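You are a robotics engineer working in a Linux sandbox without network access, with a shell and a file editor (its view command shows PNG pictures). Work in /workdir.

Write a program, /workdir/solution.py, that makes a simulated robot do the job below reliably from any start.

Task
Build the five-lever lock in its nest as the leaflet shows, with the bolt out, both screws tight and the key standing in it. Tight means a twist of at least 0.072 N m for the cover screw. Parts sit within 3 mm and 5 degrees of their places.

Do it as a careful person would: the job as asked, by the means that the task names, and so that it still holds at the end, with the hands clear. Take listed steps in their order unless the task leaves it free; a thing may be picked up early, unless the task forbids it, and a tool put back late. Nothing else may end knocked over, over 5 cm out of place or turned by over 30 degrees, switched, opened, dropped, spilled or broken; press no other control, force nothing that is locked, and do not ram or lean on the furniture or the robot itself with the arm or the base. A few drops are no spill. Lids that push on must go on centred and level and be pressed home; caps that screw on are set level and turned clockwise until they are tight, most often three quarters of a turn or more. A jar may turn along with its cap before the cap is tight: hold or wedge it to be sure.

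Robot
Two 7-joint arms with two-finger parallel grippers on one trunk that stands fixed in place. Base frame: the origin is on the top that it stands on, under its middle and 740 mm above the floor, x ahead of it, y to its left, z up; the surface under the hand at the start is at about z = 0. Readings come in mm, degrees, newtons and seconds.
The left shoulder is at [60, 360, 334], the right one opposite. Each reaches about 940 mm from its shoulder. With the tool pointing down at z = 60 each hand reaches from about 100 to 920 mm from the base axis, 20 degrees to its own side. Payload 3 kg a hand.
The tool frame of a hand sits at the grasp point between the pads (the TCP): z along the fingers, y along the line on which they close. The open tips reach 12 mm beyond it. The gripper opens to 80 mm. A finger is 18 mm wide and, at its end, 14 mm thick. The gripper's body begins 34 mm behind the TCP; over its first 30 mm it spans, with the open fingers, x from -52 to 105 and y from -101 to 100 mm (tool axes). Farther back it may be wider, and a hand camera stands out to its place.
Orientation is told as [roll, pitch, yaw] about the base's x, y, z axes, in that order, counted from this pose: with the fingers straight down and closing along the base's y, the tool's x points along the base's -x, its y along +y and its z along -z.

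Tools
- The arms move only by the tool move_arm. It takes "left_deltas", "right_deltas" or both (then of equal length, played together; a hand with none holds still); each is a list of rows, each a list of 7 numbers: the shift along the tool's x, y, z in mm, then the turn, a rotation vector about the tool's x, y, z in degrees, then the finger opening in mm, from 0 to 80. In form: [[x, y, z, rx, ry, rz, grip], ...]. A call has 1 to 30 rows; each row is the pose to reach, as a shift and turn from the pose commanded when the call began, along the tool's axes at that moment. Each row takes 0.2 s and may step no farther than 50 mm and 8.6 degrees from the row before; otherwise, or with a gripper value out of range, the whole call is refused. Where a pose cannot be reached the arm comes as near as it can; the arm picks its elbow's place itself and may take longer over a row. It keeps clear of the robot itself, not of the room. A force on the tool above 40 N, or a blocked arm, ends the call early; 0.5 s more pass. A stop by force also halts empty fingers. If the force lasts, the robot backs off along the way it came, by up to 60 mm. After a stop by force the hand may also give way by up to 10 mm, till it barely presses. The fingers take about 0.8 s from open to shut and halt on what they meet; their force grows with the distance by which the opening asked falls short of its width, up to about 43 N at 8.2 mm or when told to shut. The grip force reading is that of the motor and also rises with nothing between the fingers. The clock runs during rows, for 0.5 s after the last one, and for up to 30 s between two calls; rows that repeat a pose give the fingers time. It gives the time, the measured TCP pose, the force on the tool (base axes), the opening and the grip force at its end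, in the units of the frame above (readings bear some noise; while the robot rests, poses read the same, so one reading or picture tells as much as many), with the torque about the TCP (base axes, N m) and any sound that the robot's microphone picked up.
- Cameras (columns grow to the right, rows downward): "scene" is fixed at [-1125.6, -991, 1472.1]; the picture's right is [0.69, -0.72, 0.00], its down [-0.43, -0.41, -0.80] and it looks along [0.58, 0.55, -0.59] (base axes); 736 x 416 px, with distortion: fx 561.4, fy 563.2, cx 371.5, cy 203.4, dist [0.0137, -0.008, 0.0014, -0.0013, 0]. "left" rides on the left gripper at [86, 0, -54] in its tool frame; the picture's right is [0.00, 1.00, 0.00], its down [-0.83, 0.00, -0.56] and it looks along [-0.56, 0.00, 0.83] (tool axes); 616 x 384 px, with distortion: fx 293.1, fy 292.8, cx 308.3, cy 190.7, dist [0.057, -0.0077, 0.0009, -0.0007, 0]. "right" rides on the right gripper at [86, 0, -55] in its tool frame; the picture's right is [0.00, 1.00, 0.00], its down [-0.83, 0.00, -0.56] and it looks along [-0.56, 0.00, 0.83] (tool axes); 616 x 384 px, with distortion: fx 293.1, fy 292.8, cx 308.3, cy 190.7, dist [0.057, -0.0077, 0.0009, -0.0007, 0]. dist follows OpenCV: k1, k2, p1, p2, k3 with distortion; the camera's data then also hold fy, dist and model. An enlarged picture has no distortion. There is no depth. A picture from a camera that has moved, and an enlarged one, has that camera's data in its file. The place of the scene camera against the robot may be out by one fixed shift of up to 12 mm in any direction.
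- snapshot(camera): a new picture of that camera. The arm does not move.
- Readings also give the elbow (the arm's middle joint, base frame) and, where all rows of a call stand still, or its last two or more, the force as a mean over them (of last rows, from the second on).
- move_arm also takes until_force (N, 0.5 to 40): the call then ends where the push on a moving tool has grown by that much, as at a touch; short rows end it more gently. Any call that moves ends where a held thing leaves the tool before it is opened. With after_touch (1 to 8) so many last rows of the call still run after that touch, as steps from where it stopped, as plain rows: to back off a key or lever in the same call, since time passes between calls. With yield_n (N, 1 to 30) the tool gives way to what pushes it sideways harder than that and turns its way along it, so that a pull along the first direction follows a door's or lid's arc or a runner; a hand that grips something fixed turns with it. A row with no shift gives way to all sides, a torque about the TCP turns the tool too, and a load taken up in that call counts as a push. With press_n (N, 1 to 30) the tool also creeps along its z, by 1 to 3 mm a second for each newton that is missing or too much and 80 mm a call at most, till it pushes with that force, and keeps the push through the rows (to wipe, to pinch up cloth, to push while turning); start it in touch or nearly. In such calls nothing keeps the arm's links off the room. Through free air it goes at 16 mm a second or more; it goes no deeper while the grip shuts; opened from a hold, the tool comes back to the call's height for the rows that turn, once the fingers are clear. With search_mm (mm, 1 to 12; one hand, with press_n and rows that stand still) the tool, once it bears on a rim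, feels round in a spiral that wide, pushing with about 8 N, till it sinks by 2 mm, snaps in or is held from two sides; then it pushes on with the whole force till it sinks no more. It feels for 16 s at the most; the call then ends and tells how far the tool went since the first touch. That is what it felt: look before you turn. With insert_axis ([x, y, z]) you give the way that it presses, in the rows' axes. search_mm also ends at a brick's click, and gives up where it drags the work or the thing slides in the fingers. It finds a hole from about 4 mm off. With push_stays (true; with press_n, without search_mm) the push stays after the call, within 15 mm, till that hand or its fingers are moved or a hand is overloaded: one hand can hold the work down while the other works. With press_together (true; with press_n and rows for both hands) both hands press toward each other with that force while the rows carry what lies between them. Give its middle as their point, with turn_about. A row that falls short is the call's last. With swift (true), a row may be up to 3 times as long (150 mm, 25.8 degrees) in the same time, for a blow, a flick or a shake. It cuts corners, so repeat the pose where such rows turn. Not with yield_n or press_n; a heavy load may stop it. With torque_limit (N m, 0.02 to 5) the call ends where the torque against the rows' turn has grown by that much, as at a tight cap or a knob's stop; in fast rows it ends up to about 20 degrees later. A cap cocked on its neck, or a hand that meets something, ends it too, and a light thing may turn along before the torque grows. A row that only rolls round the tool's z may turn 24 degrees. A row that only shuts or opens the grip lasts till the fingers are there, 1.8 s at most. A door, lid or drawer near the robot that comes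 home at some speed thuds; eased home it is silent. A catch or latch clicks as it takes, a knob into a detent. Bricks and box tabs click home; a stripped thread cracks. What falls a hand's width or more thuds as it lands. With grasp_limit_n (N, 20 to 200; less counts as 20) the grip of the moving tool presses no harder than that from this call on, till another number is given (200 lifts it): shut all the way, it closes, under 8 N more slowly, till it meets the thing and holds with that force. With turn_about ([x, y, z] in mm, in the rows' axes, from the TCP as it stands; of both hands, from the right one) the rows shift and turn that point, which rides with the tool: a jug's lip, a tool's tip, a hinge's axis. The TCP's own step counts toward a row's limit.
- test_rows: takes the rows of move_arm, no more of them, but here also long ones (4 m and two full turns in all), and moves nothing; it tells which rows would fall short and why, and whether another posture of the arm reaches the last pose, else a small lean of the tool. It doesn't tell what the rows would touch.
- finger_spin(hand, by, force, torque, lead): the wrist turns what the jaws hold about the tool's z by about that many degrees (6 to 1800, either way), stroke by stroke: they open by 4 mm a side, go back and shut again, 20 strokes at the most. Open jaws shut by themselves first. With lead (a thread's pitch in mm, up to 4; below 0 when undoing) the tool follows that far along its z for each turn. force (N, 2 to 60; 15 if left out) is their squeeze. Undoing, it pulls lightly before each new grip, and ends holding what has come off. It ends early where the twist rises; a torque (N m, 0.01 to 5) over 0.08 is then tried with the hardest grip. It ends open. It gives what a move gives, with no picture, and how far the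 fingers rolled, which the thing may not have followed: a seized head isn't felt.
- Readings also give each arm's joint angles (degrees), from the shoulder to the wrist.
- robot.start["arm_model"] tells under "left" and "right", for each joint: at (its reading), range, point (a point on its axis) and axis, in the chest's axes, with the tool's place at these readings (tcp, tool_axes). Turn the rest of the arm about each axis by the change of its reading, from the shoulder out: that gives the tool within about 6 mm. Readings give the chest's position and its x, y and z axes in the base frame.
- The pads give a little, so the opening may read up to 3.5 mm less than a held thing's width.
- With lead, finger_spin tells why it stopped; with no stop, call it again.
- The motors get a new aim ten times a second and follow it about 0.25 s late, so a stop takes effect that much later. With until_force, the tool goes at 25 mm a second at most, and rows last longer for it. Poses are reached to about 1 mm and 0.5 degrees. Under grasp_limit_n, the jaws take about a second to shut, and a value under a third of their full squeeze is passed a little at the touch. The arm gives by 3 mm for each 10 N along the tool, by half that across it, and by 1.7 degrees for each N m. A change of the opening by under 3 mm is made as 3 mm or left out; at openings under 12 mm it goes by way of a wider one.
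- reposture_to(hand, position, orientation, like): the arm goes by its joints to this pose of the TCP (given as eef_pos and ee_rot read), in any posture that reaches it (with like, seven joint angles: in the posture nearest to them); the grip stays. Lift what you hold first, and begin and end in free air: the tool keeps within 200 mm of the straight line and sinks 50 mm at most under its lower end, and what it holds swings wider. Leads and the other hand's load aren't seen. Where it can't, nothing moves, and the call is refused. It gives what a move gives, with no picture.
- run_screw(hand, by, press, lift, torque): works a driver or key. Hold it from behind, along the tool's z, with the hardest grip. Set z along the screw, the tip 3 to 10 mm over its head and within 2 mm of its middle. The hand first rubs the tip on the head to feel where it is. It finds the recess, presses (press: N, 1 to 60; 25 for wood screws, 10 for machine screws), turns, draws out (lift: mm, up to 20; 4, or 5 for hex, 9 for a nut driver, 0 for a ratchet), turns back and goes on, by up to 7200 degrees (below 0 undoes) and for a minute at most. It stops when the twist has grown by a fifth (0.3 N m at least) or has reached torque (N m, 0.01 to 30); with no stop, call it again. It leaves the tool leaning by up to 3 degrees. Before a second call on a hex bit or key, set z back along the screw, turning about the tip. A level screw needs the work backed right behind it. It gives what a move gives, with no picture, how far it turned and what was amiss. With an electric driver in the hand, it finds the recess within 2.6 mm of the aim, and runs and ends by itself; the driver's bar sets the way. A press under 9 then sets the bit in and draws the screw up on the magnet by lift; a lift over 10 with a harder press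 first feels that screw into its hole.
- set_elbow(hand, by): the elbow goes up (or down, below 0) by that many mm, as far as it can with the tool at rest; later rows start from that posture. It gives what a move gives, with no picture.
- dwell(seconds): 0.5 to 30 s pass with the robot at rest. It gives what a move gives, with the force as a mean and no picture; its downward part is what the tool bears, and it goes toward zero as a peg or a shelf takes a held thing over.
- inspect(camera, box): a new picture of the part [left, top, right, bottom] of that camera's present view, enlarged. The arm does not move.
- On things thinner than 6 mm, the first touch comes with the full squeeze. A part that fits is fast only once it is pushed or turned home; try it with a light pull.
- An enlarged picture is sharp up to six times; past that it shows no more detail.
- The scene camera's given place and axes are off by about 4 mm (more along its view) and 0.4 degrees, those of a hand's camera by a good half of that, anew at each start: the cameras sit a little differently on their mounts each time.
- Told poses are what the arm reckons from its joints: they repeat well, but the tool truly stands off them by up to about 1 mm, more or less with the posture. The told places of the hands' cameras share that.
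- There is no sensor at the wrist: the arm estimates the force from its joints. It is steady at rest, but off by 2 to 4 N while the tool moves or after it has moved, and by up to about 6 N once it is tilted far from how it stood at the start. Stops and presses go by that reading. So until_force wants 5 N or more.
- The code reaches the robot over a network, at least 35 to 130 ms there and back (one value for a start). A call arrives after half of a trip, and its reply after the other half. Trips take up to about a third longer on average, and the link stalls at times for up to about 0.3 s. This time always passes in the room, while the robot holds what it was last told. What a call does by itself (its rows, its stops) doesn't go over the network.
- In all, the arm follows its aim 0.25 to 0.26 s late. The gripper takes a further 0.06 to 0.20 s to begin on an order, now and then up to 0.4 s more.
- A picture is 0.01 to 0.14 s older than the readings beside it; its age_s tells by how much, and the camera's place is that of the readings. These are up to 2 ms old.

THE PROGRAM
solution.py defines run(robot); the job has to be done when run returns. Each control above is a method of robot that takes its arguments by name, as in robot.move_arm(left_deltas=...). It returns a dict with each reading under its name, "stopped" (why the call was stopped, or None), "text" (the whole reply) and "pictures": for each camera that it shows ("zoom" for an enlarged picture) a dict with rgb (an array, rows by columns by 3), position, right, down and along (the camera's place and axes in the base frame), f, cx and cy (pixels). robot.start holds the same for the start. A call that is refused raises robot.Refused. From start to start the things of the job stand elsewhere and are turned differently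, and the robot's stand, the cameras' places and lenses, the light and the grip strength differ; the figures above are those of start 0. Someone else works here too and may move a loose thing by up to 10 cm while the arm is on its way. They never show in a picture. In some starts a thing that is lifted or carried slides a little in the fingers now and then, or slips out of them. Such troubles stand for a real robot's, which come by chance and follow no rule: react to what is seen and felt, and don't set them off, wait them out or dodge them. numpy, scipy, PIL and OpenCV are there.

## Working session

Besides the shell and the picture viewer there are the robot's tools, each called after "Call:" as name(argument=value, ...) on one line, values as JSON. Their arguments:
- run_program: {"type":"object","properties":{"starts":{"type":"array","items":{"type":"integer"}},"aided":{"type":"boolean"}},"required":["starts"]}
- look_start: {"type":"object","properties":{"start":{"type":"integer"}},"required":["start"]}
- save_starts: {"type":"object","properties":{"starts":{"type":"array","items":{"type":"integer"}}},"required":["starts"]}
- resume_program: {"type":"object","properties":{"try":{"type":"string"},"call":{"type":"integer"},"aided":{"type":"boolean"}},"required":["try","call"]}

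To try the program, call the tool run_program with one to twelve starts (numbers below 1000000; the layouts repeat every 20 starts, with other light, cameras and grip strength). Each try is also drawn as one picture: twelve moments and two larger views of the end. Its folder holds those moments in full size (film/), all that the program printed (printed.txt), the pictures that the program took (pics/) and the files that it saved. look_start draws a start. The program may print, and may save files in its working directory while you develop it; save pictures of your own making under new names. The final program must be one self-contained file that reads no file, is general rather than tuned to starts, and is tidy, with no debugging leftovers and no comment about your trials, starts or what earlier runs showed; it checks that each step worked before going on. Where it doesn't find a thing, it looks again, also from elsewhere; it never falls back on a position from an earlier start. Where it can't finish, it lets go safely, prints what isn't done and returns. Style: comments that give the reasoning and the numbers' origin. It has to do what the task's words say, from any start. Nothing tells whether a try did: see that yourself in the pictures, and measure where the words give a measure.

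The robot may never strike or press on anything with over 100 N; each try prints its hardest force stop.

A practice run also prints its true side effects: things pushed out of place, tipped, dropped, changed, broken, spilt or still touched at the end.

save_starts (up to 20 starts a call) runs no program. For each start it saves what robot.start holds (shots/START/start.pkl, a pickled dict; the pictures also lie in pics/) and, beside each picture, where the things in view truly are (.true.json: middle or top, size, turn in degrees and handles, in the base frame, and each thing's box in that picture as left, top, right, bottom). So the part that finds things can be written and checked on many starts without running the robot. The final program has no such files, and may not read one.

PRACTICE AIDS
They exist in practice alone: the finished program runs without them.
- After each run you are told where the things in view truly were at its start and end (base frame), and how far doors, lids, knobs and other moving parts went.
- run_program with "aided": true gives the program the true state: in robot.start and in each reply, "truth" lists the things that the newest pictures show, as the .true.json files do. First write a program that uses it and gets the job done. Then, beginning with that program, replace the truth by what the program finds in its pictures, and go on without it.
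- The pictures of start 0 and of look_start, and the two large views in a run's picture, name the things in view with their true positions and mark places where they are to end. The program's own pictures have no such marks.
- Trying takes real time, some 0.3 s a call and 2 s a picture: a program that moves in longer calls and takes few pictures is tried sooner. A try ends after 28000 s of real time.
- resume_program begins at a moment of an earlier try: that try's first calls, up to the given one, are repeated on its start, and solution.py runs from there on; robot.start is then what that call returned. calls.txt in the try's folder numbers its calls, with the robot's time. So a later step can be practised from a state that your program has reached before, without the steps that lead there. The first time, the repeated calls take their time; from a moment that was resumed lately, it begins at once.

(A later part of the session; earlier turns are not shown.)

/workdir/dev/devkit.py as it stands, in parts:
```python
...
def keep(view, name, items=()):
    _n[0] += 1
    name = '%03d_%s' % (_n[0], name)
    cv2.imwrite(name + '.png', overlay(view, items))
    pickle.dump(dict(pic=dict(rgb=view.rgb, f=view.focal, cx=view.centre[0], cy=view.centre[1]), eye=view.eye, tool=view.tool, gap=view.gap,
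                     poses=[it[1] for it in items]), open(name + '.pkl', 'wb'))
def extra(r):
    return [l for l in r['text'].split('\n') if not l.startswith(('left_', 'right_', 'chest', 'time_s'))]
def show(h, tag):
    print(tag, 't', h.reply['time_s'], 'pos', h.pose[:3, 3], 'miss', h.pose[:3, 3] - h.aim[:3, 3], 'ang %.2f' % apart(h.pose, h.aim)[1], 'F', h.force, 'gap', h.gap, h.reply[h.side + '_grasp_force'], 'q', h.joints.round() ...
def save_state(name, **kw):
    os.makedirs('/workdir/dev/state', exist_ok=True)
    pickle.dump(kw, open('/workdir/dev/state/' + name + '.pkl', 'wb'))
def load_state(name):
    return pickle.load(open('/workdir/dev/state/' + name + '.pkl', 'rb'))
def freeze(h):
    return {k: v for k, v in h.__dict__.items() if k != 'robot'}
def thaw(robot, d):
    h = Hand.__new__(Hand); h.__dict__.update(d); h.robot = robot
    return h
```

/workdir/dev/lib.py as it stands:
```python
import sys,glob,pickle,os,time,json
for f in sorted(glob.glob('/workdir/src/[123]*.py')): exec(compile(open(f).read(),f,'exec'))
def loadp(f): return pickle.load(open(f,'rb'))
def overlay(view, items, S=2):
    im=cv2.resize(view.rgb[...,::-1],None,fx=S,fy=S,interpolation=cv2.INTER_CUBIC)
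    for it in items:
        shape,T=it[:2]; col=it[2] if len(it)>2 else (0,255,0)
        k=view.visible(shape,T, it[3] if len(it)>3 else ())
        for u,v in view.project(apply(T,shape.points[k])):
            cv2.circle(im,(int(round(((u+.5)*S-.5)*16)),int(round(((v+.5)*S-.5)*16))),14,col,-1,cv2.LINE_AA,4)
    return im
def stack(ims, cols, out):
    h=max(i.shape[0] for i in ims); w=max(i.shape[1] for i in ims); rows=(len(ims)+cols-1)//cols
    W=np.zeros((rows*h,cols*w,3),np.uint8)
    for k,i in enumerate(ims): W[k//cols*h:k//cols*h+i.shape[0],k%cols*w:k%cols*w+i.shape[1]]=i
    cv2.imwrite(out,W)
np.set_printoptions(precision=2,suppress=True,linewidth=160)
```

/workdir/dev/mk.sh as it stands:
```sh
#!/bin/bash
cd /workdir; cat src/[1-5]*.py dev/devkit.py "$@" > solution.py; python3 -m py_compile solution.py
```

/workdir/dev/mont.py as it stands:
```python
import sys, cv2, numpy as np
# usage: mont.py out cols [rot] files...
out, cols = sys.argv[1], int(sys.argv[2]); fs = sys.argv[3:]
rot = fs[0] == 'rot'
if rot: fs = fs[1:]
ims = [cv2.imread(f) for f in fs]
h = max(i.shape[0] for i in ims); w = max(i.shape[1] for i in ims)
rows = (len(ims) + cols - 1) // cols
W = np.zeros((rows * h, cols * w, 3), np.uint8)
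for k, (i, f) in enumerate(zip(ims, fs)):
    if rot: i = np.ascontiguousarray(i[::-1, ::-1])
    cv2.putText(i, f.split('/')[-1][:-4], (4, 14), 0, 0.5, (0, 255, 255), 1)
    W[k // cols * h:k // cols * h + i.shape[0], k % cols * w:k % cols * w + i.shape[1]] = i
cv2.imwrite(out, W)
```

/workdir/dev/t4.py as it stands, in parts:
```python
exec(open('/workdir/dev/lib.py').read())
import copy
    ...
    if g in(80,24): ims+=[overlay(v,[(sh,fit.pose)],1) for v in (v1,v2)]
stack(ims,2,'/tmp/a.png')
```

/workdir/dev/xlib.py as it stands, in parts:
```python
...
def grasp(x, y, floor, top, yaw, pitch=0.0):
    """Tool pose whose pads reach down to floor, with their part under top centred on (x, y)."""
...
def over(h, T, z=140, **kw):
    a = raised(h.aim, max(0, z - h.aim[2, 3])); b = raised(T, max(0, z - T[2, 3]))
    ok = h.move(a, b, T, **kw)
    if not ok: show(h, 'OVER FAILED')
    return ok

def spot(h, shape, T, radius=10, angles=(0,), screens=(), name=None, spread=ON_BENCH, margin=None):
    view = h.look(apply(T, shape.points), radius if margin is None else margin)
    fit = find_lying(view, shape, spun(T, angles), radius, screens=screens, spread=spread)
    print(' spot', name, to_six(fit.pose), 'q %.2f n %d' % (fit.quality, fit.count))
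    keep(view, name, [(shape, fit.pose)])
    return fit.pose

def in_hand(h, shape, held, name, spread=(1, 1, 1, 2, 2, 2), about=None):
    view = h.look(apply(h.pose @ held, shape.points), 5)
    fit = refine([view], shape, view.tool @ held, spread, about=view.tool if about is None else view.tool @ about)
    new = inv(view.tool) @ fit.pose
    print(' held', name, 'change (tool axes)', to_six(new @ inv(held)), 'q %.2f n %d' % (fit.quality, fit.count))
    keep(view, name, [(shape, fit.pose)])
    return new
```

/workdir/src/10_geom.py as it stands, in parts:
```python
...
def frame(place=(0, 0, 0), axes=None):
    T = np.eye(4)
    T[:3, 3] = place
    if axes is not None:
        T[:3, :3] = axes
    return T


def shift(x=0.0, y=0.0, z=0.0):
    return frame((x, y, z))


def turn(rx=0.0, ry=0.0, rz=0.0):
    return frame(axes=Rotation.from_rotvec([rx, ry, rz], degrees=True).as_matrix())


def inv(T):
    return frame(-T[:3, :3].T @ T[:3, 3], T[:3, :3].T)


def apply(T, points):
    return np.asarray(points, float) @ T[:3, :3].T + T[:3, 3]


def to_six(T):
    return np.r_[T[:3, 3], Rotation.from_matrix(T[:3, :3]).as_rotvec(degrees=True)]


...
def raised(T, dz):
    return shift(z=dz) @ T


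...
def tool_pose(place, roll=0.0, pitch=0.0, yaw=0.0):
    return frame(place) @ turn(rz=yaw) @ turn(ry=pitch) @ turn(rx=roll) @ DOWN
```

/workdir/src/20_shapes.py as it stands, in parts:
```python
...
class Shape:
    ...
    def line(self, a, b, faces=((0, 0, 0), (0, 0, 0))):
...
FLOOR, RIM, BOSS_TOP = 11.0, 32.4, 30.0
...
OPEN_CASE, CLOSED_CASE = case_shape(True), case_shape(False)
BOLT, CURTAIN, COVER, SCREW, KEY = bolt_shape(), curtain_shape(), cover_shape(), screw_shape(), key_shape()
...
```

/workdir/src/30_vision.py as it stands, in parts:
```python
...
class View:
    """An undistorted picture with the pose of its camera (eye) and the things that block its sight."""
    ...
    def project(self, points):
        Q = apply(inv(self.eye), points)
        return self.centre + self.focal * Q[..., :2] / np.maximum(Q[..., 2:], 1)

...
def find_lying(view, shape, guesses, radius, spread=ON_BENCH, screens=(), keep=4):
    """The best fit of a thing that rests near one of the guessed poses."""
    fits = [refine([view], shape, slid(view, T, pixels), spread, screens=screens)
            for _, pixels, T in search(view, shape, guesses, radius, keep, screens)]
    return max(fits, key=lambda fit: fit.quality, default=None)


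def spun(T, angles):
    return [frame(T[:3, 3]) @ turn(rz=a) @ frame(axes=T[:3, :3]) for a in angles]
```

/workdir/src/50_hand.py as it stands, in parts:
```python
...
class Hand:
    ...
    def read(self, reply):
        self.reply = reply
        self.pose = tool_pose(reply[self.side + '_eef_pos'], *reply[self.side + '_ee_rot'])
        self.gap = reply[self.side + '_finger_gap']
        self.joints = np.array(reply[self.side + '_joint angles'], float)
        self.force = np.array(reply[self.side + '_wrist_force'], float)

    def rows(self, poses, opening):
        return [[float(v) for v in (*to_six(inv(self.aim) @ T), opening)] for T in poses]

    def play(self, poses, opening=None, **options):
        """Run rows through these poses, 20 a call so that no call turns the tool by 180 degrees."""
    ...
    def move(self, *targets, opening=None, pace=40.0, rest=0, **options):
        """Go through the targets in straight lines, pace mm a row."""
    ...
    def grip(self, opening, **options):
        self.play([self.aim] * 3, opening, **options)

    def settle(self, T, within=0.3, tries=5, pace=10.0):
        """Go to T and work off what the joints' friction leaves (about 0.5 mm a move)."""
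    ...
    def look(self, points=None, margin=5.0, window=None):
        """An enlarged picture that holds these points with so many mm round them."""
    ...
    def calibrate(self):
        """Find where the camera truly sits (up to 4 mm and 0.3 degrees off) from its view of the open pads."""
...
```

```bash
cd /workdir; python3 - <<'E'
import re,numpy as np
np.set_printoptions(precision=2,suppress=True)
rad=np.array([220,457,0.]); rad/=np.linalg.norm(rad); tan=np.array([-rad[1],rad[0],0]); B=np.array([tan,rad,[0,0,1]])
for l in open('runs/011_start3/printed.txt'):
    if l.startswith('axis'): ax=int(l.split()[1]); print(l.strip()); continue
    m=re.match(r'(\S+) \[(.*?)\]',l); s=float(m[1]); p=np.array(m[2].split(),float)@B
    print(s,'aim',s*B[ax],'pos',p,'err',p-s*B[ax])
E
head -30 runs/011_start3/calls.txt | cut -c1-200
```

```text
axis 0
0.0 aim [-0.  0.  0.] pos [ 0.5 -0.1  0.4] err [ 0.5 -0.1  0.4]
0.62 aim [-0.56  0.27  0.  ] pos [-0.6 -0.5  0.3] err [-0.04 -0.77  0.3 ]
0.88 aim [-0.79  0.38  0.  ] pos [-0.6  0.2  0.3] err [ 0.19 -0.18  0.3 ]
1.5 aim [-1.35  0.65  0.  ] pos [-0.8  1.1  0.3] err [0.55 0.45 0.3 ]
2.25 aim [-2.03  0.98  0.  ] pos [-1.9  1.7  0.1] err [0.13 0.73 0.1 ]
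2.38 aim [-2.14  1.03  0.  ] pos [-2.   1.4  0.2] err [0.14 0.36 0.2 ]
3.0 aim [-2.7  1.3  0. ] pos [-2.1  2.3  0.2] err [0.6 1.  0.2]
3.38 aim [-3.05  1.47  0.  ] pos [-3.2  1.9  0.2] err [-0.16  0.43  0.2 ]
4.0 aim [-3.6   1.74  0.  ] pos [-3.3  2.9  0.1] err [0.3  1.16 0.1 ]
3.62 aim [-3.26  1.57  0.  ] pos [-2.9   1.79 -0.1 ] err [ 0.36  0.22 -0.1 ]
2.75 aim [-2.48  1.19  0.  ] pos [-2.5  1.7  0.1] err [-0.02  0.51  0.1 ]
2.12 aim [-1.91  0.92  0.  ] pos [-2.   0.6  0.2] err [-0.09 -0.32  0.2 ]
1.75 aim [-1.58  0.76  0.  ] pos [-0.9  1.1 -0.2] err [ 0.67  0.34 -0.2 ]
1.12 aim [-1.01  0.49  0.  ] pos [-0.6  0.3 -0.2] err [ 0.41 -0.19 -0.2 ]
0.12 aim [-0.11  0.05  0.  ] pos [-0.4 -0.9  0. ] err [-0.29 -0.95  0.  ]
axis 1
0.25 aim [0.11 0.23 0.  ] pos [ 0.6 -0.4 -0.1] err [ 0.49 -0.62 -0.1 ]
1.12 aim [0.49 1.01 0.  ] pos [ 1.1  0.7 -0.1] err [ 0.62 -0.31 -0.1 ]
2.0 aim [0.87 1.8  0.  ] pos [ 2.1  0.9 -0.1] err [ 1.23 -0.9  -0.1 ]
2.5 aim [1.08 2.25 0.  ] pos [ 1.9  1.3 -0.3] err [ 0.82 -0.95 -0.3 ]
3.12 aim [1.35 2.81 0.  ] pos [ 2.9  1.6 -0.2] err [ 1.55 -1.21 -0.2 ]
3.75 aim [1.63 3.38 0.  ] pos [ 2.6  2.9 -0.2] err [ 0.97 -0.48 -0.2 ]
2.88 aim [1.25 2.59 0.  ] pos [ 2.9  1.9 -0.1] err [ 1.65 -0.7  -0.1 ]
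2.75 aim [1.19 2.48 0.  ] pos [ 2.   1.4 -0.3] err [ 0.8  -1.07 -0.3 ]
1.75 aim [0.76 1.58 0.  ] pos [ 0.99  1.1  -0.3 ] err [ 0.24 -0.48 -0.3 ]
0.88 aim [0.38 0.79 0.  ] pos [ 1.1  0.4 -0.1] err [ 0.72 -0.39 -0.1 ]
0.75 aim [0.33 0.68 0.  ] pos [ 0.1 -0.1  0.1] err [-0.23 -0.78  0.1 ]
axis 2
0.75 aim [0.   0.   0.75] pos [ 0.2  -0.69  0.5 ] err [ 0.2  -0.69 -0.25]
1.25 aim [0.   0.   1.25] pos [ 0.4 -0.4  1.9] err [ 0.4  -0.4   0.65]
1.38 aim [0.   0.   1.38] pos [ 0.4 -0.4  1.7] err [ 0.4  -0.4   0.32]
2.5 aim [0.  0.  2.5] pos [ 0.2 -0.6  2.7] err [ 0.2 -0.6  0.2]
3.62 aim [0.   0.   3.62] pos [ 0.2 -0.4  3.5] err [ 0.2  -0.4  -0.12]
3.75 aim [0.   0.   3.75] pos [ 0.  -0.5  2.9] err [ 0.   -0.5  -0.85]
2.62 aim [0.   0.   2.62] pos [ 0.2  -0.69  1.7 ] err [ 0.2  -0.69 -0.92]
2.5 aim [0.  0.  2.5] pos [ 0.2  -0.69  1.9 ] err [ 0.2  -0.69 -0.6 ]
1.25 aim [0.   0.   1.25] pos [ 0.3 -0.6  1. ] err [ 0.3  -0.6  -0.25]
0.0 aim [0. 0. 0.] pos [ 0.3 -0.4 -0.1] err [ 0.3 -0.4 -0.1]
1 3.2 s move_arm
2 3.9 s move_arm
3 4.7 s move_arm
4 5.4 s move_arm
5 6.2 s move_arm
6 6.9 s move_arm
7 7.7 s move_arm
8 8.4 s move_arm
9 9.2 s move_arm
10 9.9 s move_arm
11 10.7 s move_arm
12 11.4 s move_arm
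13 12.2 s move_arm
14 12.9 s move_arm
15 13.7 s move_arm
16 14.4 s move_arm
17 15.2 s move_arm
18 15.9 s move_arm
19 16.7 s move_arm
20 17.4 s move_arm
21 18.2 s move_arm
22 18.9 s move_arm
23 19.7 s move_arm
24 20.4 s move_arm
25 21.2 s move_arm
26 21.9 s move_arm
27 22.7 s move_arm
28 23.4 s move_arm
29 24.2 s move_arm
30 24.9 s move_arm
```

```bash
cd /workdir; export OPENBLAS_NUM_THREADS=1
cat > dev/e2.py <<'E'

def run(robot):
    R = Hand(robot, 'right'); L = Hand(robot, 'left')
    for h in (L, R): h.calibrate()
    case = shift(303, 98, 0) @ turn(rz=-90)
    over(R, tool_pose((335, 98, 110)))
    case = spot(R, OPEN_CASE, case, 8, name='case')
    cover = shift(172, -69, 0) @ turn(rz=-131)
    G = grasp(1, -23, 3.6, 14.3, 90)
    over(R, raised(cover @ G, 25), opening=40)
    cover = spot(R, COVER, cover, 10, (-3, 0, 3), name='cover')
    R.settle(cover @ G, within=0.6)
    R.grip(0)
    held = inv(R.pose) @ cover
    R.move(raised(R.aim, 40), pace=15)
    held = in_hand(R, COVER, held, 'lifted')
    goal = case @ shift(z=BOSS_TOP)
    over(R, raised(goal @ inv(held), 12), z=100)
    def rel(tag):
        print(tag, 't', R.reply['time_s'], 'rel', to_six(inv(goal) @ R.pose @ held), 'F', R.force, R.reply['stopped'], extra(R.reply)[1:] if R.reply['stopped'] is None else '')
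    for mode in ('search', 'spiral'):
      for dx, dy, da in ((0, 0, 0), (1.5, 0, 0), (-1.2, 1.2, 0), (0.5, -1.5, 0.7)):
        print(mode, dx, dy, da)
        T = goal @ shift(dx, dy) @ turn(rz=da) @ inv(held)
        R.settle(raised(T, 5), within=0.5); rel(' above')
        R.move(raised(R.aim, -7), pace=1.5, until_force=6); rel(' touch')
        if (inv(goal) @ R.pose @ held)[2, 3] > 0.8:
            if mode == 'search':
                R.play([R.aim] * 5, press_n=8, search_mm=3); R.aim = R.pose
            else:
                A = R.aim
                R.play([shift(*(a * np.array([np.cos(k * 0.9), np.sin(k * 0.9), 0]))) @ A for k, a in enumerate(np.r_[np.linspace(0.5, 2.2, 14), np.linspace(2.2, 0, 6)])], press_n=6); R.aim = R.pose
            rel(' searched')
        R.move(raised(R.aim, 15), pace=5)
        held = in_hand(R, COVER, held, 'again')
    R.settle(raised(goal @ inv(held), 5), within=0.4); rel(' above')
    R.move(raised(R.aim, -7), pace=1.5, until_force=6); rel(' touch')
    R.play([R.aim] * 5, press_n=8, search_mm=3); R.aim = R.pose; rel(' searched')
    R.grip(35); R.move(raised(R.aim, 40)); show(R, 'free')
    view = R.look(apply(case, CLOSED_CASE.points), 5)
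    keep(view, 'done', [])
    save_state('cover3', R=freeze(R), L=freeze(L), case=case)
E
dev/mk.sh dev/xlib.py dev/e2.py
```

```text
(no output)
```

Call:
run_program(starts=[3])

```text
start 3: the program ran to its end; ended at 100 s after 66 calls; force stops 0; side effects: none; picture: runs/012_start3/film.png
truly, at the start (base frame, mm): deadbolt middle [382.0, -194.0, 9.0], turned -128.0 degrees; red-dot lever middle [310.0, 298.0, 13.0], turned 2.0 degrees; green-dot lever middle [310.0, 468.0, 13.0], turned -3.0 degrees; white-dot lever middle [310.0, 241.0, 13.0], turned 1.0 degrees; blue-dot lever middle [310.0, 413.0, 13.0], turned -1.0 degrees; black-dot lever middle [310.0, 354.0, 13.0], turned 3.0 degrees; keyhole curtain middle [323.0, -31.0, 9.0], turned -118.0 degrees; lock cover middle [172.0, -69.0, 7.0], turned -131.0 degrees; lever key middle [266.0, -273.0, 41.0], turned -90.0 degrees; cover screw middle [205.0, 99.0, 4.0], turned -148.0 degrees; cover screw middle [292.0, -64.0, 4.0], turned 162.0 degrees; leaflet middle [536.0, 337.0, 133.0], turned -87.0 degrees; yellow screwdriver middle [577.0, -5.0, 15.0], turned -90.0 degrees; stock carton middle [650.0, -340.0, 45.0], turned -95.0 degrees; lock case middle [303.0, 98.0, 20.0], turned -90.0 degrees
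truly, at the end (base frame, mm): red-dot lever middle [310.0, 298.0, 13.0], turned 2.0 degrees; green-dot lever middle [310.0, 468.0, 13.0], turned -3.0 degrees; white-dot lever middle [310.0, 241.0, 13.0], turned 1.0 degrees; blue-dot lever middle [310.0, 413.0, 13.0], turned -1.0 degrees; black-dot lever middle [310.0, 354.0, 13.0], turned 3.0 degrees; keyhole curtain middle [323.0, -31.0, 9.0], turned -118.0 degrees; lock cover middle [303.0, 97.0, 37.0], turned -90.0 degrees; cover screw middle [205.0, 99.0, 4.0], turned -148.0 degrees; cover screw middle [292.0, -64.0, 4.0], turned 162.0 degrees; lock case middle [303.0, 98.0, 20.0], turned -90.0 degrees; leaflet middle [536.0, 337.0, 133.0], turned -87.0 degrees; yellow screwdriver middle [577.0, -5.0, 15.0], turned -90.0 degrees
 t 47.7 rel [-0.39  0.06  4.94  0.03  0.03  0.01] F [-1.8  0.8  0. ] None []
 touch t 49.4 rel [0.11 0.06 0.24 0.03 0.03 0.01] F [-1.2  0.9  0.5] stopped in row 5 (right hand): the force on the tool changed by as much as was asked; the commanded pose now lies on the row's line, as far along as the tool got 
 held again change (tool axes) [ 0.03  0.01  0.01  0.04 -0.1   0.02] q 0.91 n 582
spiral 1.5 0 0
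 above t 53.1 rel [ 1.22 -0.04  5.58  0.14 -0.01 -0.01] F [-1.8  0.  -0.6] None []
 touch t 54.9 rel [ 0.92 -0.24  0.68  0.14 -0.01 -0.01] F [-1.6  0.7 -0.5] stopped in row 5 (right hand): the force on the tool changed by as much as was asked; the commanded pose now lies on the row's line, as far along as the tool got 
 held again change (tool axes) [-0.03  0.01 -0.01  0.06  0.17  0.01] q 0.93 n 582
spiral -1.2 1.2 0
 above t 57.1 rel [-1.18  1.43  5.12 -0.03 -0.08 -0.02] F [-2.2 -1.  -0.1] None []
 touch t 58.5 rel [-1.04  1.64  2.72 -0.03 -0.08 -0.12] F [-2.   0.1 -0.1] stopped in row 4 (right hand): the force on the tool changed by as much as was asked; the commanded pose now lies on the row's line, as far along as the tool got 
 searched t 63.1 rel [-0.8   0.91  0.18 -0.13  0.02 -0.02] F [-3.7 -1.7  5.1] None []
 held again change (tool axes) [ 0.06 -0.    0.03 -0.02 -0.28 -0.02] q 0.90 n 582
spiral 0.5 -1.5 0.7
 above t 68.5 rel [ 0.32 -1.11  5.22  0.06 -0.06  0.49] F [-1.6 -0.1 -1.3] None []
 touch t 70.1 rel [ 0.42 -1.21  2.92  0.06 -0.06  0.49] F [-1.4 -0.2 -1.3] stopped in row 5 (right hand): the force on the tool changed by as much as was asked; the commanded pose now lies on the row's line, as far along as the tool got 
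 searched t 74.6 rel [-0.02 -1.37  2.54 -0.14 -0.06  0.59] F [-1.8  0.7  4.5] None []
 held again change (tool axes) [-0.14  0.   -0.05  0.04  1.16 -0.04] q 0.94 n 582
 above t 78.4 rel [-0.33  0.24  5.19  0.09 -0.1   0.13] F [-0.5 -0.7 -2.3] None []
 touch t 80.2 rel [-0.75  0.34  0.59  0.09  0.    0.13] F [-1.8 -0.1  1.4] stopped in row 5 (right hand): the force on the tool changed by as much as was asked; the commanded pose now lies on the row's line, as far along as the tool got 
 searched t 97.1 rel [ 0.88  0.4   0.15  0.69  0.9  -0.26] F [-1.6  1.   8.4] None ['the right tool went since the first touch: [-0.1, -1.5, -0.5]']
free t 100.0 pos [280.8  94.8  80.8] miss [ 0.8 -1.1 -3.7] ang 0.68 F [-0.7  0.1 -0.1] gap 34.7 0.0 q [ 72  20  -7 136   4  23  62] None ["right joints allow a turn about the tool's z of: [90.0, -320.0]"]
```

```bash
cd /workdir; cat runs/012_start3/printed.txt | cut -c1-330
```

```text
 spot case [302.98  97.86  -0.02  -0.01  -0.02 -90.17] q 0.88 n 1001
 spot cover [ 171.37  -69.36   -0.07   -0.11   -0.06 -131.47] q 0.93 n 651
 held lifted change (tool axes) [-0.19 -0.5  -0.27  0.05  0.01 -0.42] q 0.93 n 582
search 0 0 0
 above t 15.9 rel [ 0.29 -0.11  5.42 -0.    0.07 -0.17] F [-0.4  0.5  0.4] None []
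 touch t 17.5 rel [ 0.87 -0.21  0.22 -0.   -0.03 -0.07] F [-1.3 -0.3  4.1] stopped in row 5 (right hand): the force on the tool changed by as much as was asked; the commanded pose now lies on the row's line, as far along as the tool got 
 held again change (tool axes) [ 0.07  0.01 -0.02 -0.   -0.15  0.05] q 0.90 n 581
search 1.5 0 0
 above t 19.8 rel [ 1.69 -0.04  5.5   0.15  0.08 -0.22] F [ 0.   1.2 -0.1] None []
 touch t 21.6 rel [ 0.66 -0.25  0.31  0.15  0.28 -0.02] F [-1.   1.   0.3] stopped in row 5 (right hand): the force on the tool changed by as much as was asked; the commanded pose now lies on the row's line, as far along as the tool got 
 held again change (tool axes) [ 0.05  0.01 -0.03  0.07 -0.08  0.09] q 0.87 n 583
search -1.2 1.2 0
 above t 24.0 rel [-0.61  1.31  4.79 -0.18 -0.5  -0.1 ] F [-1.6 -0.3 -0.8] None []
 touch t 25.4 rel [-0.89  1.26  2.47  0.03 -0.2  -0.11] F [-1.8  0.  -0.1] stopped in row 5 (right hand): the force on the tool changed by as much as was asked; the commanded pose now lies on the row's line, as far along as the tool got 
 searched t 32.8 rel [ 0.45 -0.07 -0.29  0.32  0.4   0.89] F [-0.7  0.6 -0.8] stopped in row 5 (right hand): it sank and bears again, or is held from two sides; the commanded pose is now the measured one 
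 held again change (tool axes) [ 0.15 -0.01 -0.31 -0.35 -0.91  0.81] q 0.92 n 583
search 0.5 -1.5 0.7
 above t 35.1 rel [ 0.48 -1.64  4.51 -0.16 -0.36  0.6 ] F [-1.9  1.2 -0.1] None []
 touch t 36.5 rel [ 0.36 -1.84  2.82 -0.16 -0.26  0.59] F [-1.7  0.3 -0.2] stopped in row 5 (right hand): the force on the tool changed by as much as was asked; the commanded pose now lies on the row's line, as far along as the tool got 
 searched t 45.5 rel [ 0.83 -0.44  0.37  0.93  0.24 -0.42] F [-1.1  1.6 -0.4] stopped in row 5 (right hand): it sank and bears again, or is held from two sides; the commanded pose is now the measured one 
 held again change (tool axes) [-0.13  0.   -0.24  0.22  0.8  -0.42] q 0.91 n 584
spiral 0 0 0
 above t 47.7 rel [-0.39  0.06  4.94  0.03  0.03  0.01] F [-1.8  0.8  0. ] None []
 touch t 49.4 rel [0.11 0.06 0.24 0.03 0.03 0.01] F [-1.2  0.9  0.5] stopped in row 5 (right hand): the force on the tool changed by as much as was asked; the commanded pose now lies on the row's line, as far along as the tool got 
 held again change (tool axes) [ 0.03  0.01  0.01  0.04 -0.1   0.02] q 0.91 n 582
spiral 1.5 0 0
 above t 53.1 rel [ 1.22 -0.04  5.58  0.14 -0.01 -0.01] F [-1.8  0.  -0.6] None []
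 touch t 54.9 rel [ 0.92 -0.24  0.68  0.14 -0.01 -0.01] F [-1.6  0.7 -0.5] stopped in row 5 (right hand): the force on the tool changed by as much as was asked; the commanded pose now lies on the row's line, as far along as the tool got 
 held again change (tool axes) [-0.03  0.01 -0.01  0.06  0.17  0.01] q 0.93 n 582
spiral -1.2 1.2 0
 above t 57.1 rel [-1.18  1.43  5.12 -0.03 -0.08 -0.02] F [-2.2 -1.  -0.1] None []
 touch t 58.5 rel [-1.04  1.64  2.72 -0.03 -0.08 -0.12] F [-2.   0.1 -0.1] stopped in row 4 (right hand): the force on the tool changed by as much as was asked; the commanded pose now lies on the row's line, as far along as the tool got 
 searched t 63.1 rel [-0.8   0.91  0.18 -0.13  0.02 -0.02] F [-3.7 -1.7  5.1] None []
 held again change (tool axes) [ 0.06 -0.    0.03 -0.02 -0.28 -0.02] q 0.90 n 582
spiral 0.5 -1.5 0.7
 above t 68.5 rel [ 0.32 -1.11  5.22  0.06 -0.06  0.49] F [-1.6 -0.1 -1.3] None []
 touch t 70.1 rel [ 0.42 -1.21  2.92  0.06 -0.06  0.49] F [-1.4 -0.2 -1.3] stopped in row 5 (right hand): the force on the tool changed by as much as was asked; the commanded pose now lies on the row's line, as far along as the tool got 
 searched t 74.6 rel [-0.02 -1.37  2.54 -0.14 -0.06  0.59] F [-1.8  0.7  4.5] None []
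 held again change (tool axes) [-0.14  0.   -0.05  0.04  1.16 -0.04] q 0.94 n 582
 above t 78.4 rel [-0.33  0.24  5.19  0.09 -0.1   0.13] F [-0.5 -0.7 -2.3] None []
 touch t 80.2 rel [-0.75  0.34  0.59  0.09  0.    0.13] F [-1.8 -0.1  1.4] stopped in row 5 (right hand): the force on the tool changed by as much as was asked; the commanded pose now lies on the row's line, as far along as the tool got 
 searched t 97.1 rel [ 0.88  0.4   0.15  0.69  0.9  -0.26] F [-1.6  1.   8.4] None ['the right tool went since the first touch: [-0.1, -1.5, -0.5]']
free t 100.0 pos [280.8  94.8  80.8] miss [ 0.8 -1.1 -3.7] ang 0.68 F [-0.7  0.1 -0.1] gap 34.7 0.0 q [ 72  20  -7 136   4  23  62] None ["right joints allow a turn about the tool's z of: [90.0, -320.0]"]
```

```bash
cd /workdir; export OPENBLAS_NUM_THREADS=1
cat > dev/e3.py <<'E'

def run(robot):
    R = Hand(robot, 'right'); L = Hand(robot, 'left')
    for h in (L, R): h.calibrate()
    over(R, tool_pose((380, -150, 230)), z=230)
    # left camera looks along -y, level
    L.move(tool_pose((380, 250, 330), yaw=90))
    L.move(tool_pose((380, 200, 300), pitch=56, yaw=90)); show(L, 'L')
    for k, yaw in enumerate((0, 90, 180)):
        R.move(tool_pose((380, -150, 230), yaw=yaw)); show(R, 'R')
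        v = L.look(apply(R.pose, [(-120, 0, 20), (120, 0, 20), (0, 120, -260), (0, -120, -260)]), 5); v.screens = []
        keep(v, 'side%d' % k); pickle.dump(R.pose, open('R%d.pkl' % k, 'wb'))
        v = L.look(apply(R.pose, [(-110, 0, 20), (110, 0, 20), (0, 110, -120), (0, -110, -120)]), 5); v.screens = []
        keep(v, 'near%d' % k)
E
dev/mk.sh dev/xlib.py dev/e3.py
```

```text
(no output)
```

Call:
run_program(starts=[3])

```text
start 3: the program ran to its end; ended at 15 s after 16 calls; force stops 0; side effects: none; picture: runs/013_start3/film.png
truly, at the start (base frame, mm): deadbolt middle [382.0, -194.0, 9.0], turned -128.0 degrees; red-dot lever middle [310.0, 298.0, 13.0], turned 2.0 degrees; green-dot lever middle [310.0, 468.0, 13.0], turned -3.0 degrees; white-dot lever middle [310.0, 241.0, 13.0], turned 1.0 degrees; blue-dot lever middle [310.0, 413.0, 13.0], turned -1.0 degrees; black-dot lever middle [310.0, 354.0, 13.0], turned 3.0 degrees; keyhole curtain middle [323.0, -31.0, 9.0], turned -118.0 degrees; lock cover middle [172.0, -69.0, 7.0], turned -131.0 degrees; lever key middle [266.0, -273.0, 41.0], turned -90.0 degrees; cover screw middle [205.0, 99.0, 4.0], turned -148.0 degrees; cover screw middle [292.0, -64.0, 4.0], turned 162.0 degrees; leaflet middle [536.0, 337.0, 133.0], turned -87.0 degrees; yellow screwdriver middle [577.0, -5.0, 15.0], turned -90.0 degrees; stock carton middle [650.0, -340.0, 45.0], turned -95.0 degrees; lock case middle [303.0, 98.0, 20.0], turned -90.0 degrees
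truly, at the end (base frame, mm): deadbolt middle [382.0, -194.0, 9.0], turned -128.0 degrees; red-dot lever middle [310.0, 298.0, 13.0], turned 2.0 degrees; green-dot lever middle [310.0, 468.0, 13.0], turned -3.0 degrees; white-dot lever middle [310.0, 241.0, 13.0], turned 1.0 degrees; blue-dot lever middle [310.0, 413.0, 13.0], turned -1.0 degrees; black-dot lever middle [310.0, 354.0, 13.0], turned 3.0 degrees; keyhole curtain middle [323.0, -31.0, 9.0], turned -118.0 degrees; lock cover middle [172.0, -69.0, 7.0], turned -131.0 degrees; lever key middle [266.0, -273.0, 41.0], turned -90.0 degrees; cover screw middle [205.0, 99.0, 4.0], turned -148.0 degrees; cover screw middle [292.0, -64.0, 4.0], turned 162.0 degrees; leaflet middle [536.0, 337.0, 133.0], turned -87.0 degrees; lock case middle [303.0, 98.0, 20.0], turned -90.0 degrees; yellow screwdriver middle [577.0, -5.0, 15.0], turned -90.0 degrees; stock carton middle [650.0, -340.0, 45.0], turned -95.0 degrees
L t 7.6 pos [380. 199. 300.] miss [ 0. -1. -0.] ang 0.13 F [-0.4  0.1 -0.8] gap 79.9 0.1 q [ 12 -32  -7 163  62  62  57] None ["left joints allow a turn about the tool's z of: [340.0, -60.0]"]
R t 8.4 pos [ 380.2 -150.5  230.6] miss [ 0.2 -0.5  0.6] ang 0.00 F [0.2 1.1 0.6] gap 79.9 0.0 q [ 25 -20   9 156   4  44  30] None ["right joints allow a turn about the tool's z of: [130.0, -290.0]"]
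R t 11.5 pos [ 380.  -150.5  230.2] miss [ 0.  -0.5  0.2] ang 0.14 F [-0.6  1.6 -0.1] gap 79.9 0.1 q [ 38 -20  -5 156  -2  44 -55] None ["right joints allow a turn about the tool's z of: [220.0, -200.0]"]
R t 14.7 pos [ 379.8 -150.5  230.5] miss [-0.2 -0.5  0.5] ang 0.20 F [-0.8  1.   1. ] gap 79.9 0.1 q [  53  -21  -21  156  -11   44 -139] None ["right joints allow a turn about the tool's z of: [310.0, -110.0]"]
```

```bash
cd /workdir; cat > dev/t5.py <<'E'
exec(open('/workdir/dev/lib.py').read())
ims=[]
for k,(f,ax) in enumerate((('001_side0',0),('003_side1',1),('005_side2',0))):
    d=loadp(f'runs/013_start3/{f}.pkl'); T=loadp(f'runs/013_start3/R{k}.pkl'); v=View(d['pic'],d['eye'])
    S=2; A,Z=np.meshgrid(np.arange(-140,140,1/S),np.arange(-290,30,1/S))
    P=np.zeros(A.shape+(3,)); P[...,ax]=A; P[...,2]=Z
    uv=v.project(apply(T,P)).astype(np.float32)
    im=cv2.remap(v.rgb,uv[...,0],uv[...,1],cv2.INTER_CUBIC)[...,::-1].copy(); o=im.copy()
    for a in range(-140,140,20): cv2.line(o,((a+140)*S,0),((a+140)*S,640),(0,255,0),1); cv2.putText(im,str(a),((a+140)*S,10),0,.35,(0,0,255))
    for z in range(-280,30,20): cv2.line(o,(0,(z+290)*S),(560,(z+290)*S),(0,255,0),1); cv2.putText(im,str(z),(0,(z+290)*S),0,.35,(0,0,255))
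    ims.append(cv2.addWeighted(im,.8,o,.2,0)); print(apply(inv(T),v.eye[:3,3]))
stack(ims,3,'/tmp/a.png')
E
python3 dev/t5.py
```

```text
[  -0.16  345.46 -172.7 ]
[-345.46   -0.56 -173.  ]
[   1.06 -345.46 -172.7 ]
```

View /tmp/a.png

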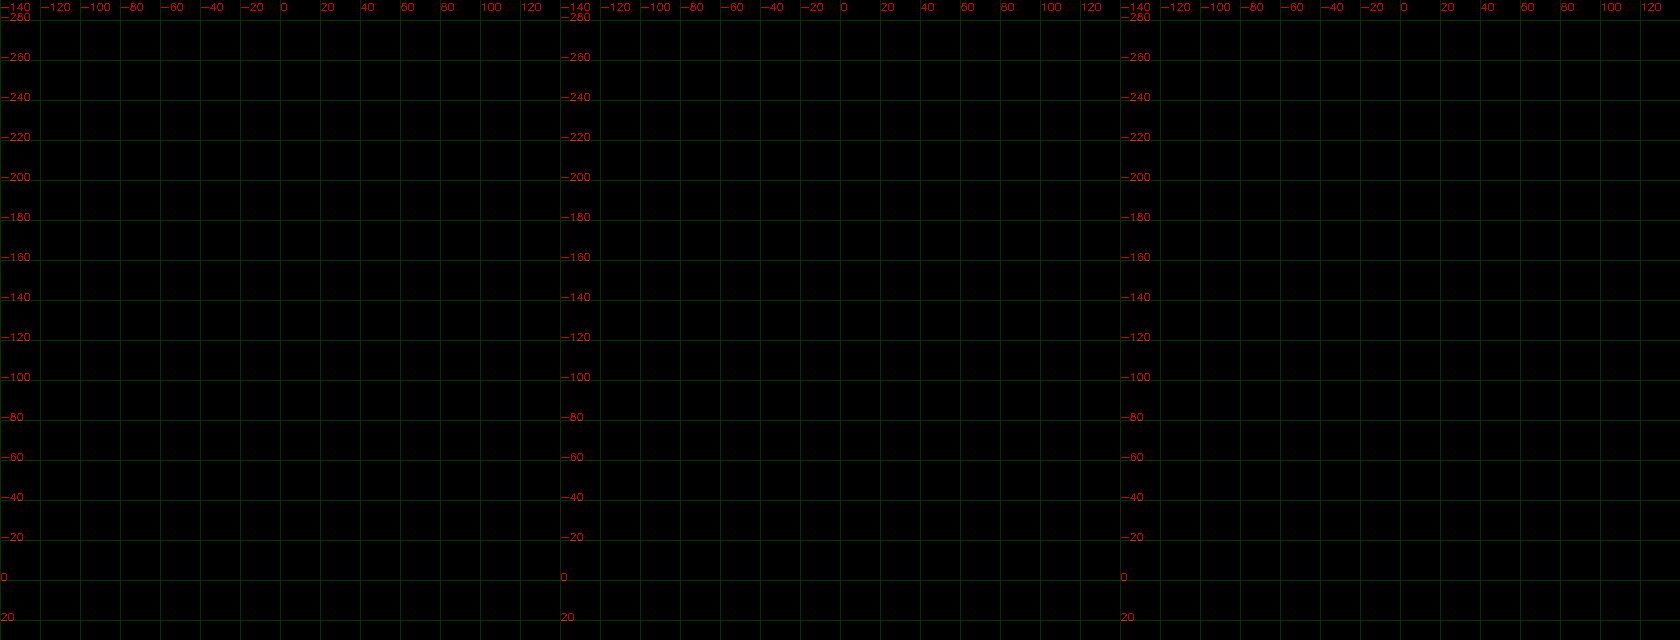

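```bash
cd /workdir; export OPENBLAS_NUM_THREADS=1
sed -i 's/tool_pose((380, 250, 330), yaw=90)/tool_pose((380, 250, 330), yaw=-90)/; s/tool_pose((380, 200, 300), pitch=56, yaw=90)/tool_pose((380, 150, 320), pitch=-56, yaw=-90)/' dev/e3.py
dev/mk.sh dev/xlib.py dev/e3.py
```

```text
(no output)
```

Call:
run_program(starts=[3])

```text
start 3: the program ran to its end; ended at 15 s after 16 calls; force stops 0; side effects: none; picture: runs/014_start3/film.png
truly, at the start (base frame, mm): deadbolt middle [382.0, -194.0, 9.0], turned -128.0 degrees; red-dot lever middle [310.0, 298.0, 13.0], turned 2.0 degrees; green-dot lever middle [310.0, 468.0, 13.0], turned -3.0 degrees; white-dot lever middle [310.0, 241.0, 13.0], turned 1.0 degrees; blue-dot lever middle [310.0, 413.0, 13.0], turned -1.0 degrees; black-dot lever middle [310.0, 354.0, 13.0], turned 3.0 degrees; keyhole curtain middle [323.0, -31.0, 9.0], turned -118.0 degrees; lock cover middle [172.0, -69.0, 7.0], turned -131.0 degrees; lever key middle [266.0, -273.0, 41.0], turned -90.0 degrees; cover screw middle [205.0, 99.0, 4.0], turned -148.0 degrees; cover screw middle [292.0, -64.0, 4.0], turned 162.0 degrees; leaflet middle [536.0, 337.0, 133.0], turned -87.0 degrees; yellow screwdriver middle [577.0, -5.0, 15.0], turned -90.0 degrees; stock carton middle [650.0, -340.0, 45.0], turned -95.0 degrees; lock case middle [303.0, 98.0, 20.0], turned -90.0 degrees
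truly, at the end (base frame, mm): deadbolt middle [382.0, -194.0, 9.0], turned -128.0 degrees; red-dot lever middle [310.0, 298.0, 13.0], turned 2.0 degrees; green-dot lever middle [310.0, 468.0, 13.0], turned -3.0 degrees; white-dot lever middle [310.0, 241.0, 13.0], turned 1.0 degrees; blue-dot lever middle [310.0, 413.0, 13.0], turned -1.0 degrees; black-dot lever middle [310.0, 354.0, 13.0], turned 3.0 degrees; keyhole curtain middle [323.0, -31.0, 9.0], turned -118.0 degrees; lock cover middle [172.0, -69.0, 7.0], turned -131.0 degrees; lever key middle [266.0, -273.0, 41.0], turned -90.0 degrees; cover screw middle [205.0, 99.0, 4.0], turned -148.0 degrees; cover screw middle [292.0, -64.0, 4.0], turned 162.0 degrees; lock case middle [303.0, 98.0, 20.0], turned -90.0 degrees; yellow screwdriver middle [577.0, -5.0, 15.0], turned -90.0 degrees; leaflet middle [536.0, 337.0, 133.0], turned -87.0 degrees; stock carton middle [650.0, -340.0, 45.0], turned -95.0 degrees
L t 7.8 pos [379.9 149.5 319.8] miss [-0.1 -0.5 -0.2] ang 0.22 F [-0.5 -0.4 -0.3] gap 79.9 0.1 q [  56  -44  -39  164   45   37 -103] None ["left joints allow a turn about the tool's z of: [170.0, -230.0]"]
R t 8.5 pos [ 380.3 -150.7  230.5] miss [ 0.3 -0.7  0.5] ang 0.00 F [0.6 0.7 0.6] gap 79.9 0.2 q [ 25 -20   9 156   4  44  30] None ["right joints allow a turn about the tool's z of: [130.0, -290.0]"]
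R t 11.6 pos [ 380.  -150.6  230.1] miss [ 0.  -0.6  0.1] ang 0.14 F [-0.2  0.3  0.9] gap 79.9 0.0 q [ 38 -20  -5 156  -2  44 -55] None ["right joints allow a turn about the tool's z of: [220.0, -200.0]"]
R t 14.8 pos [ 379.8 -150.7  230.4] miss [-0.2 -0.7  0.4] ang 0.22 F [-2.2  0.6  0.5] gap 79.9 0.1 q [  53  -21  -21  156  -11   44 -139] None ["right joints allow a turn about the tool's z of: [310.0, -110.0]"]
```

```bash
cd /workdir; sed -i 's/013_start3/014_start3/g' dev/t5.py; python3 dev/t5.py
```

```text
[ -0.43 393.76 -48.23]
[-393.66   -1.34  -48.63]
[   0.42 -393.76  -48.33]
```

View /tmp/a.png

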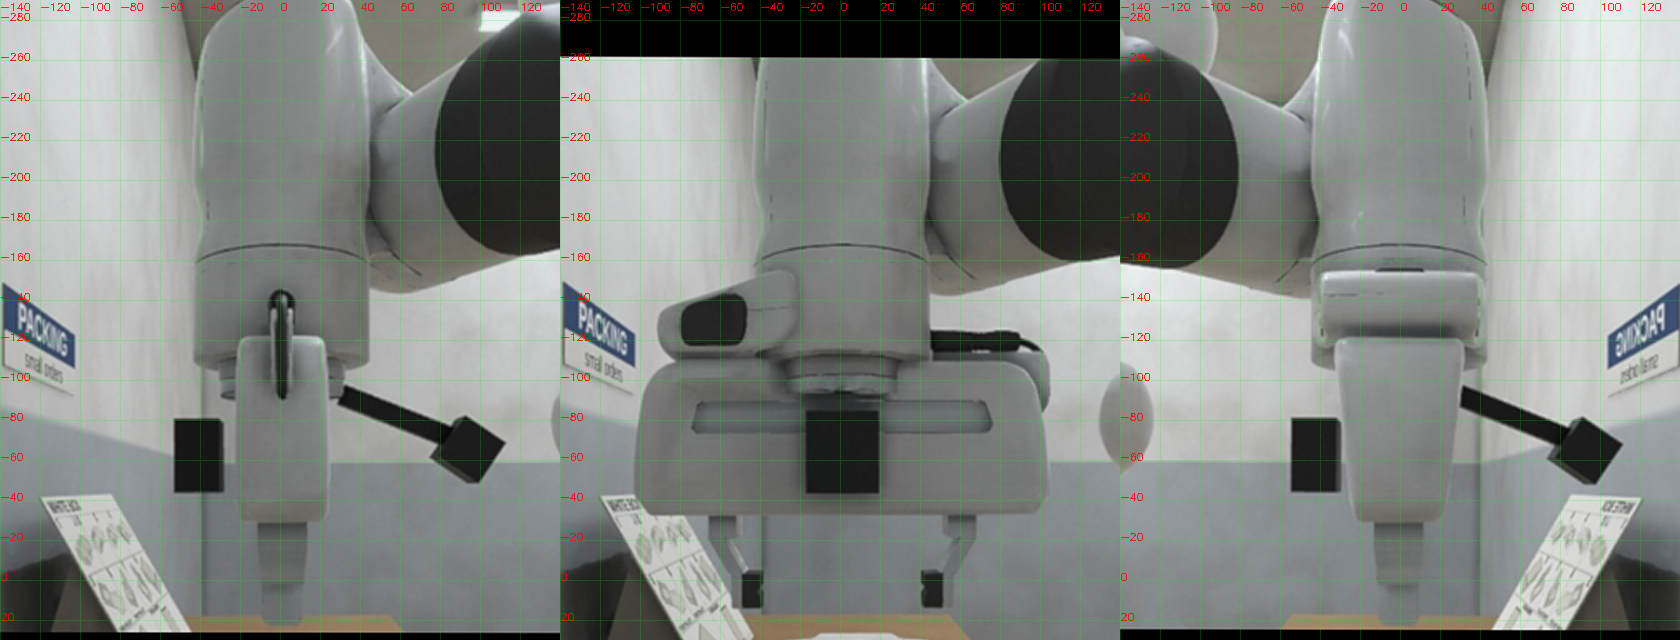

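```bash
cd /workdir; export OPENBLAS_NUM_THREADS=1
cat > dev/e4.py <<'E'

def run(robot):
    st = load_state('cover3'); R = thaw(robot, st['R']); L = thaw(robot, st['L']); case = st['case']
    lying = shift(292, -64, 4.5) @ turn(ry=77)
    over(R, tool_pose((310, -64, 70)))
    view = R.look([lying[:3, 3]], 22)
    fit = find_lying(view, SCREW, spun(lying, range(0, 360, 8)), 8, keep=8)
    print(to_six(fit.pose), fit.quality); keep(view, 'screw', [(SCREW, fit.pose)])
    S = fit.pose
    def grasp_of(S):
        z = S[:3, 2]; yaw = math.degrees(math.atan2(z[1], z[0]))
        return frame(apply(S, (0, 0, 1.5))) @ tool_pose((0, 0, 0), pitch=50, yaw=yaw) @ shift(5.8, 0, -8.8), yaw
    G, yaw = grasp_of(S); print('yaw', yaw)
    print(extra(robot.test_rows(right_deltas=R.rows([raised(G, 60), G], 80))))
    over(R, raised(G, 20), z=100, opening=22); show(R, 'hover')
    S = spot(R, SCREW, S, 3, name='screw', margin=8)
    G, yaw = grasp_of(S)
    R.settle(raised(G, 4), within=0.4); R.move(raised(R.aim, -4), pace=2); show(R, 'down')
    held = inv(R.pose) @ S; print('head in tool', apply(held, (0, 0, 1.5)), 'axis', held[:3, 2])
    R.grip(0, grasp_limit_n=20); show(R, 'grip')
    held = in_hand(R, SCREW, held, 'gripped', (1, 1, 1, 4, 4, 4), about=held); print('head in tool', apply(held, (0, 0, 1.5)), 'axis', held[:3, 2])
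    R.move(raised(R.aim, 40), pace=15); show(R, 'up')
    held = in_hand(R, SCREW, held, 'lifted', (1, 1, 1, 4, 4, 4), about=held); print('head in tool', apply(held, (0, 0, 1.5)), 'axis', held[:3, 2])
    save_state('screw3', R=freeze(R), L=freeze(L), case=case, held=held)
E
dev/mk.sh dev/xlib.py dev/e4.py
```

```text
(no output)
```

Call:
resume_program(try="012_start3", call=66)

```text
start 3: the program ran to its end; ended at 113 s after 14 calls; force stops 0; side effects: ll screw is still touched; picture: runs/015_start3/film.png
truly, at the start (base frame, mm): deadbolt middle [382.0, -194.0, 9.0], turned -128.0 degrees; red-dot lever middle [310.0, 298.0, 13.0], turned 2.0 degrees; green-dot lever middle [310.0, 468.0, 13.0], turned -3.0 degrees; white-dot lever middle [310.0, 241.0, 13.0], turned 1.0 degrees; blue-dot lever middle [310.0, 413.0, 13.0], turned -1.0 degrees; black-dot lever middle [310.0, 354.0, 13.0], turned 3.0 degrees; keyhole curtain middle [323.0, -31.0, 9.0], turned -118.0 degrees; lock cover middle [172.0, -69.0, 7.0], turned -131.0 degrees; lever key middle [266.0, -273.0, 41.0], turned -90.0 degrees; cover screw middle [205.0, 99.0, 4.0], turned -148.0 degrees; cover screw middle [292.0, -64.0, 4.0], turned 162.0 degrees; leaflet middle [536.0, 337.0, 133.0], turned -87.0 degrees; yellow screwdriver middle [577.0, -5.0, 15.0], turned -90.0 degrees; stock carton middle [650.0, -340.0, 45.0], turned -95.0 degrees; lock case middle [303.0, 98.0, 20.0], turned -90.0 degrees
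truly, at the end (base frame, mm): deadbolt middle [382.0, -194.0, 9.0], turned -128.0 degrees; red-dot lever middle [310.0, 298.0, 13.0], turned 2.0 degrees; green-dot lever middle [310.0, 468.0, 13.0], turned -3.0 degrees; white-dot lever middle [310.0, 241.0, 13.0], turned 1.0 degrees; blue-dot lever middle [310.0, 413.0, 13.0], turned -1.0 degrees; black-dot lever middle [310.0, 354.0, 13.0], turned 3.0 degrees; keyhole curtain middle [323.0, -31.0, 9.0], turned -118.0 degrees; lock cover middle [303.0, 97.0, 37.0], turned -90.0 degrees; lever key middle [266.0, -273.0, 41.0], turned -90.0 degrees; cover screw middle [205.0, 99.0, 4.0], turned -148.0 degrees; cover screw middle [291.0, -64.0, 43.0], turned 172.0 degrees; lock case middle [303.0, 98.0, 20.0], turned -90.0 degrees; leaflet middle [536.0, 337.0, 133.0], turned -87.0 degrees; yellow screwdriver middle [577.0, -5.0, 15.0], turned -90.0 degrees; stock carton middle [650.0, -340.0, 45.0], turned -95.0 degrees
[295.68 -65.49   4.3   12.99  76.22 -16.34] 0.5736996
yaw -19.34961556931831
['every row is in reach']
hover t 105.3 pos [299.9 -68.1  32.3] miss [-0.   -1.12 -2.44] ang 0.79 F [-1.1 -0.9  1.7] gap 21.8 0.1 q [ 47  28 -12 135  51  65  13] None ["right joints allow a turn about the tool's z of: [110.0, -230.0]"]
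 spot screw [295.21 -65.7    3.93  12.78  76.28 -16.06] q 0.66 n 168
down t 109.6 pos [299.7 -67.   15.2] miss [-0.32 -1.33 -1.54] ang 0.53 F [-1.3 -1.4  2.6] gap 21.8 0.1 q [ 48  32 -12 134  52  64  11] None ["right joints allow a turn about the tool's z of: [110.0, -290.0]"]
head in tool [-6.37 -0.17  9.45] axis [-0.45  0.   -0.89]
grip t 111.3 pos [300.1 -66.8  15.1] miss [ 0.08 -1.13 -1.64] ang 0.39 F [0.1 0.6 4. ] gap 8.3 18.4 q [ 48  32 -12 134  52  64  11] None ["right joints allow a turn about the tool's z of: [110.0, -290.0]"]
 held gripped change (tool axes) [-0.01  0.26 -0.18  0.65  0.64 -0.3 ] q 0.62 n 135
head in tool [-6.27  0.01  9.34] axis [-0.46  0.01 -0.89]
up t 112.6 pos [299.8 -67.2  54.4] miss [-0.22 -1.53 -2.34] ang 0.51 F [-1.4 -0.7 -1.1] gap 8.3 17.9 q [ 49  25 -13 137  49  66  14] None ["right joints allow a turn about the tool's z of: [110.0, -230.0]"]
 held lifted change (tool axes) [-0.06  0.02  0.06  0.12  0.01 -0.1 ] q 0.69 n 135
head in tool [-6.32  0.02  9.41] axis [-0.46  0.02 -0.89]
```

```bash
cd /workdir; python3 dev/mont.py /tmp/a.png 2 runs/015_start3/00[1-4]*.png; tail -5 runs/015_start3/calls.txt
```

```text
76 109.6 s move_arm
77 111.3 s move_arm
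78 111.4 s inspect
79 112.6 s move_arm
80 112.6 s inspect
```

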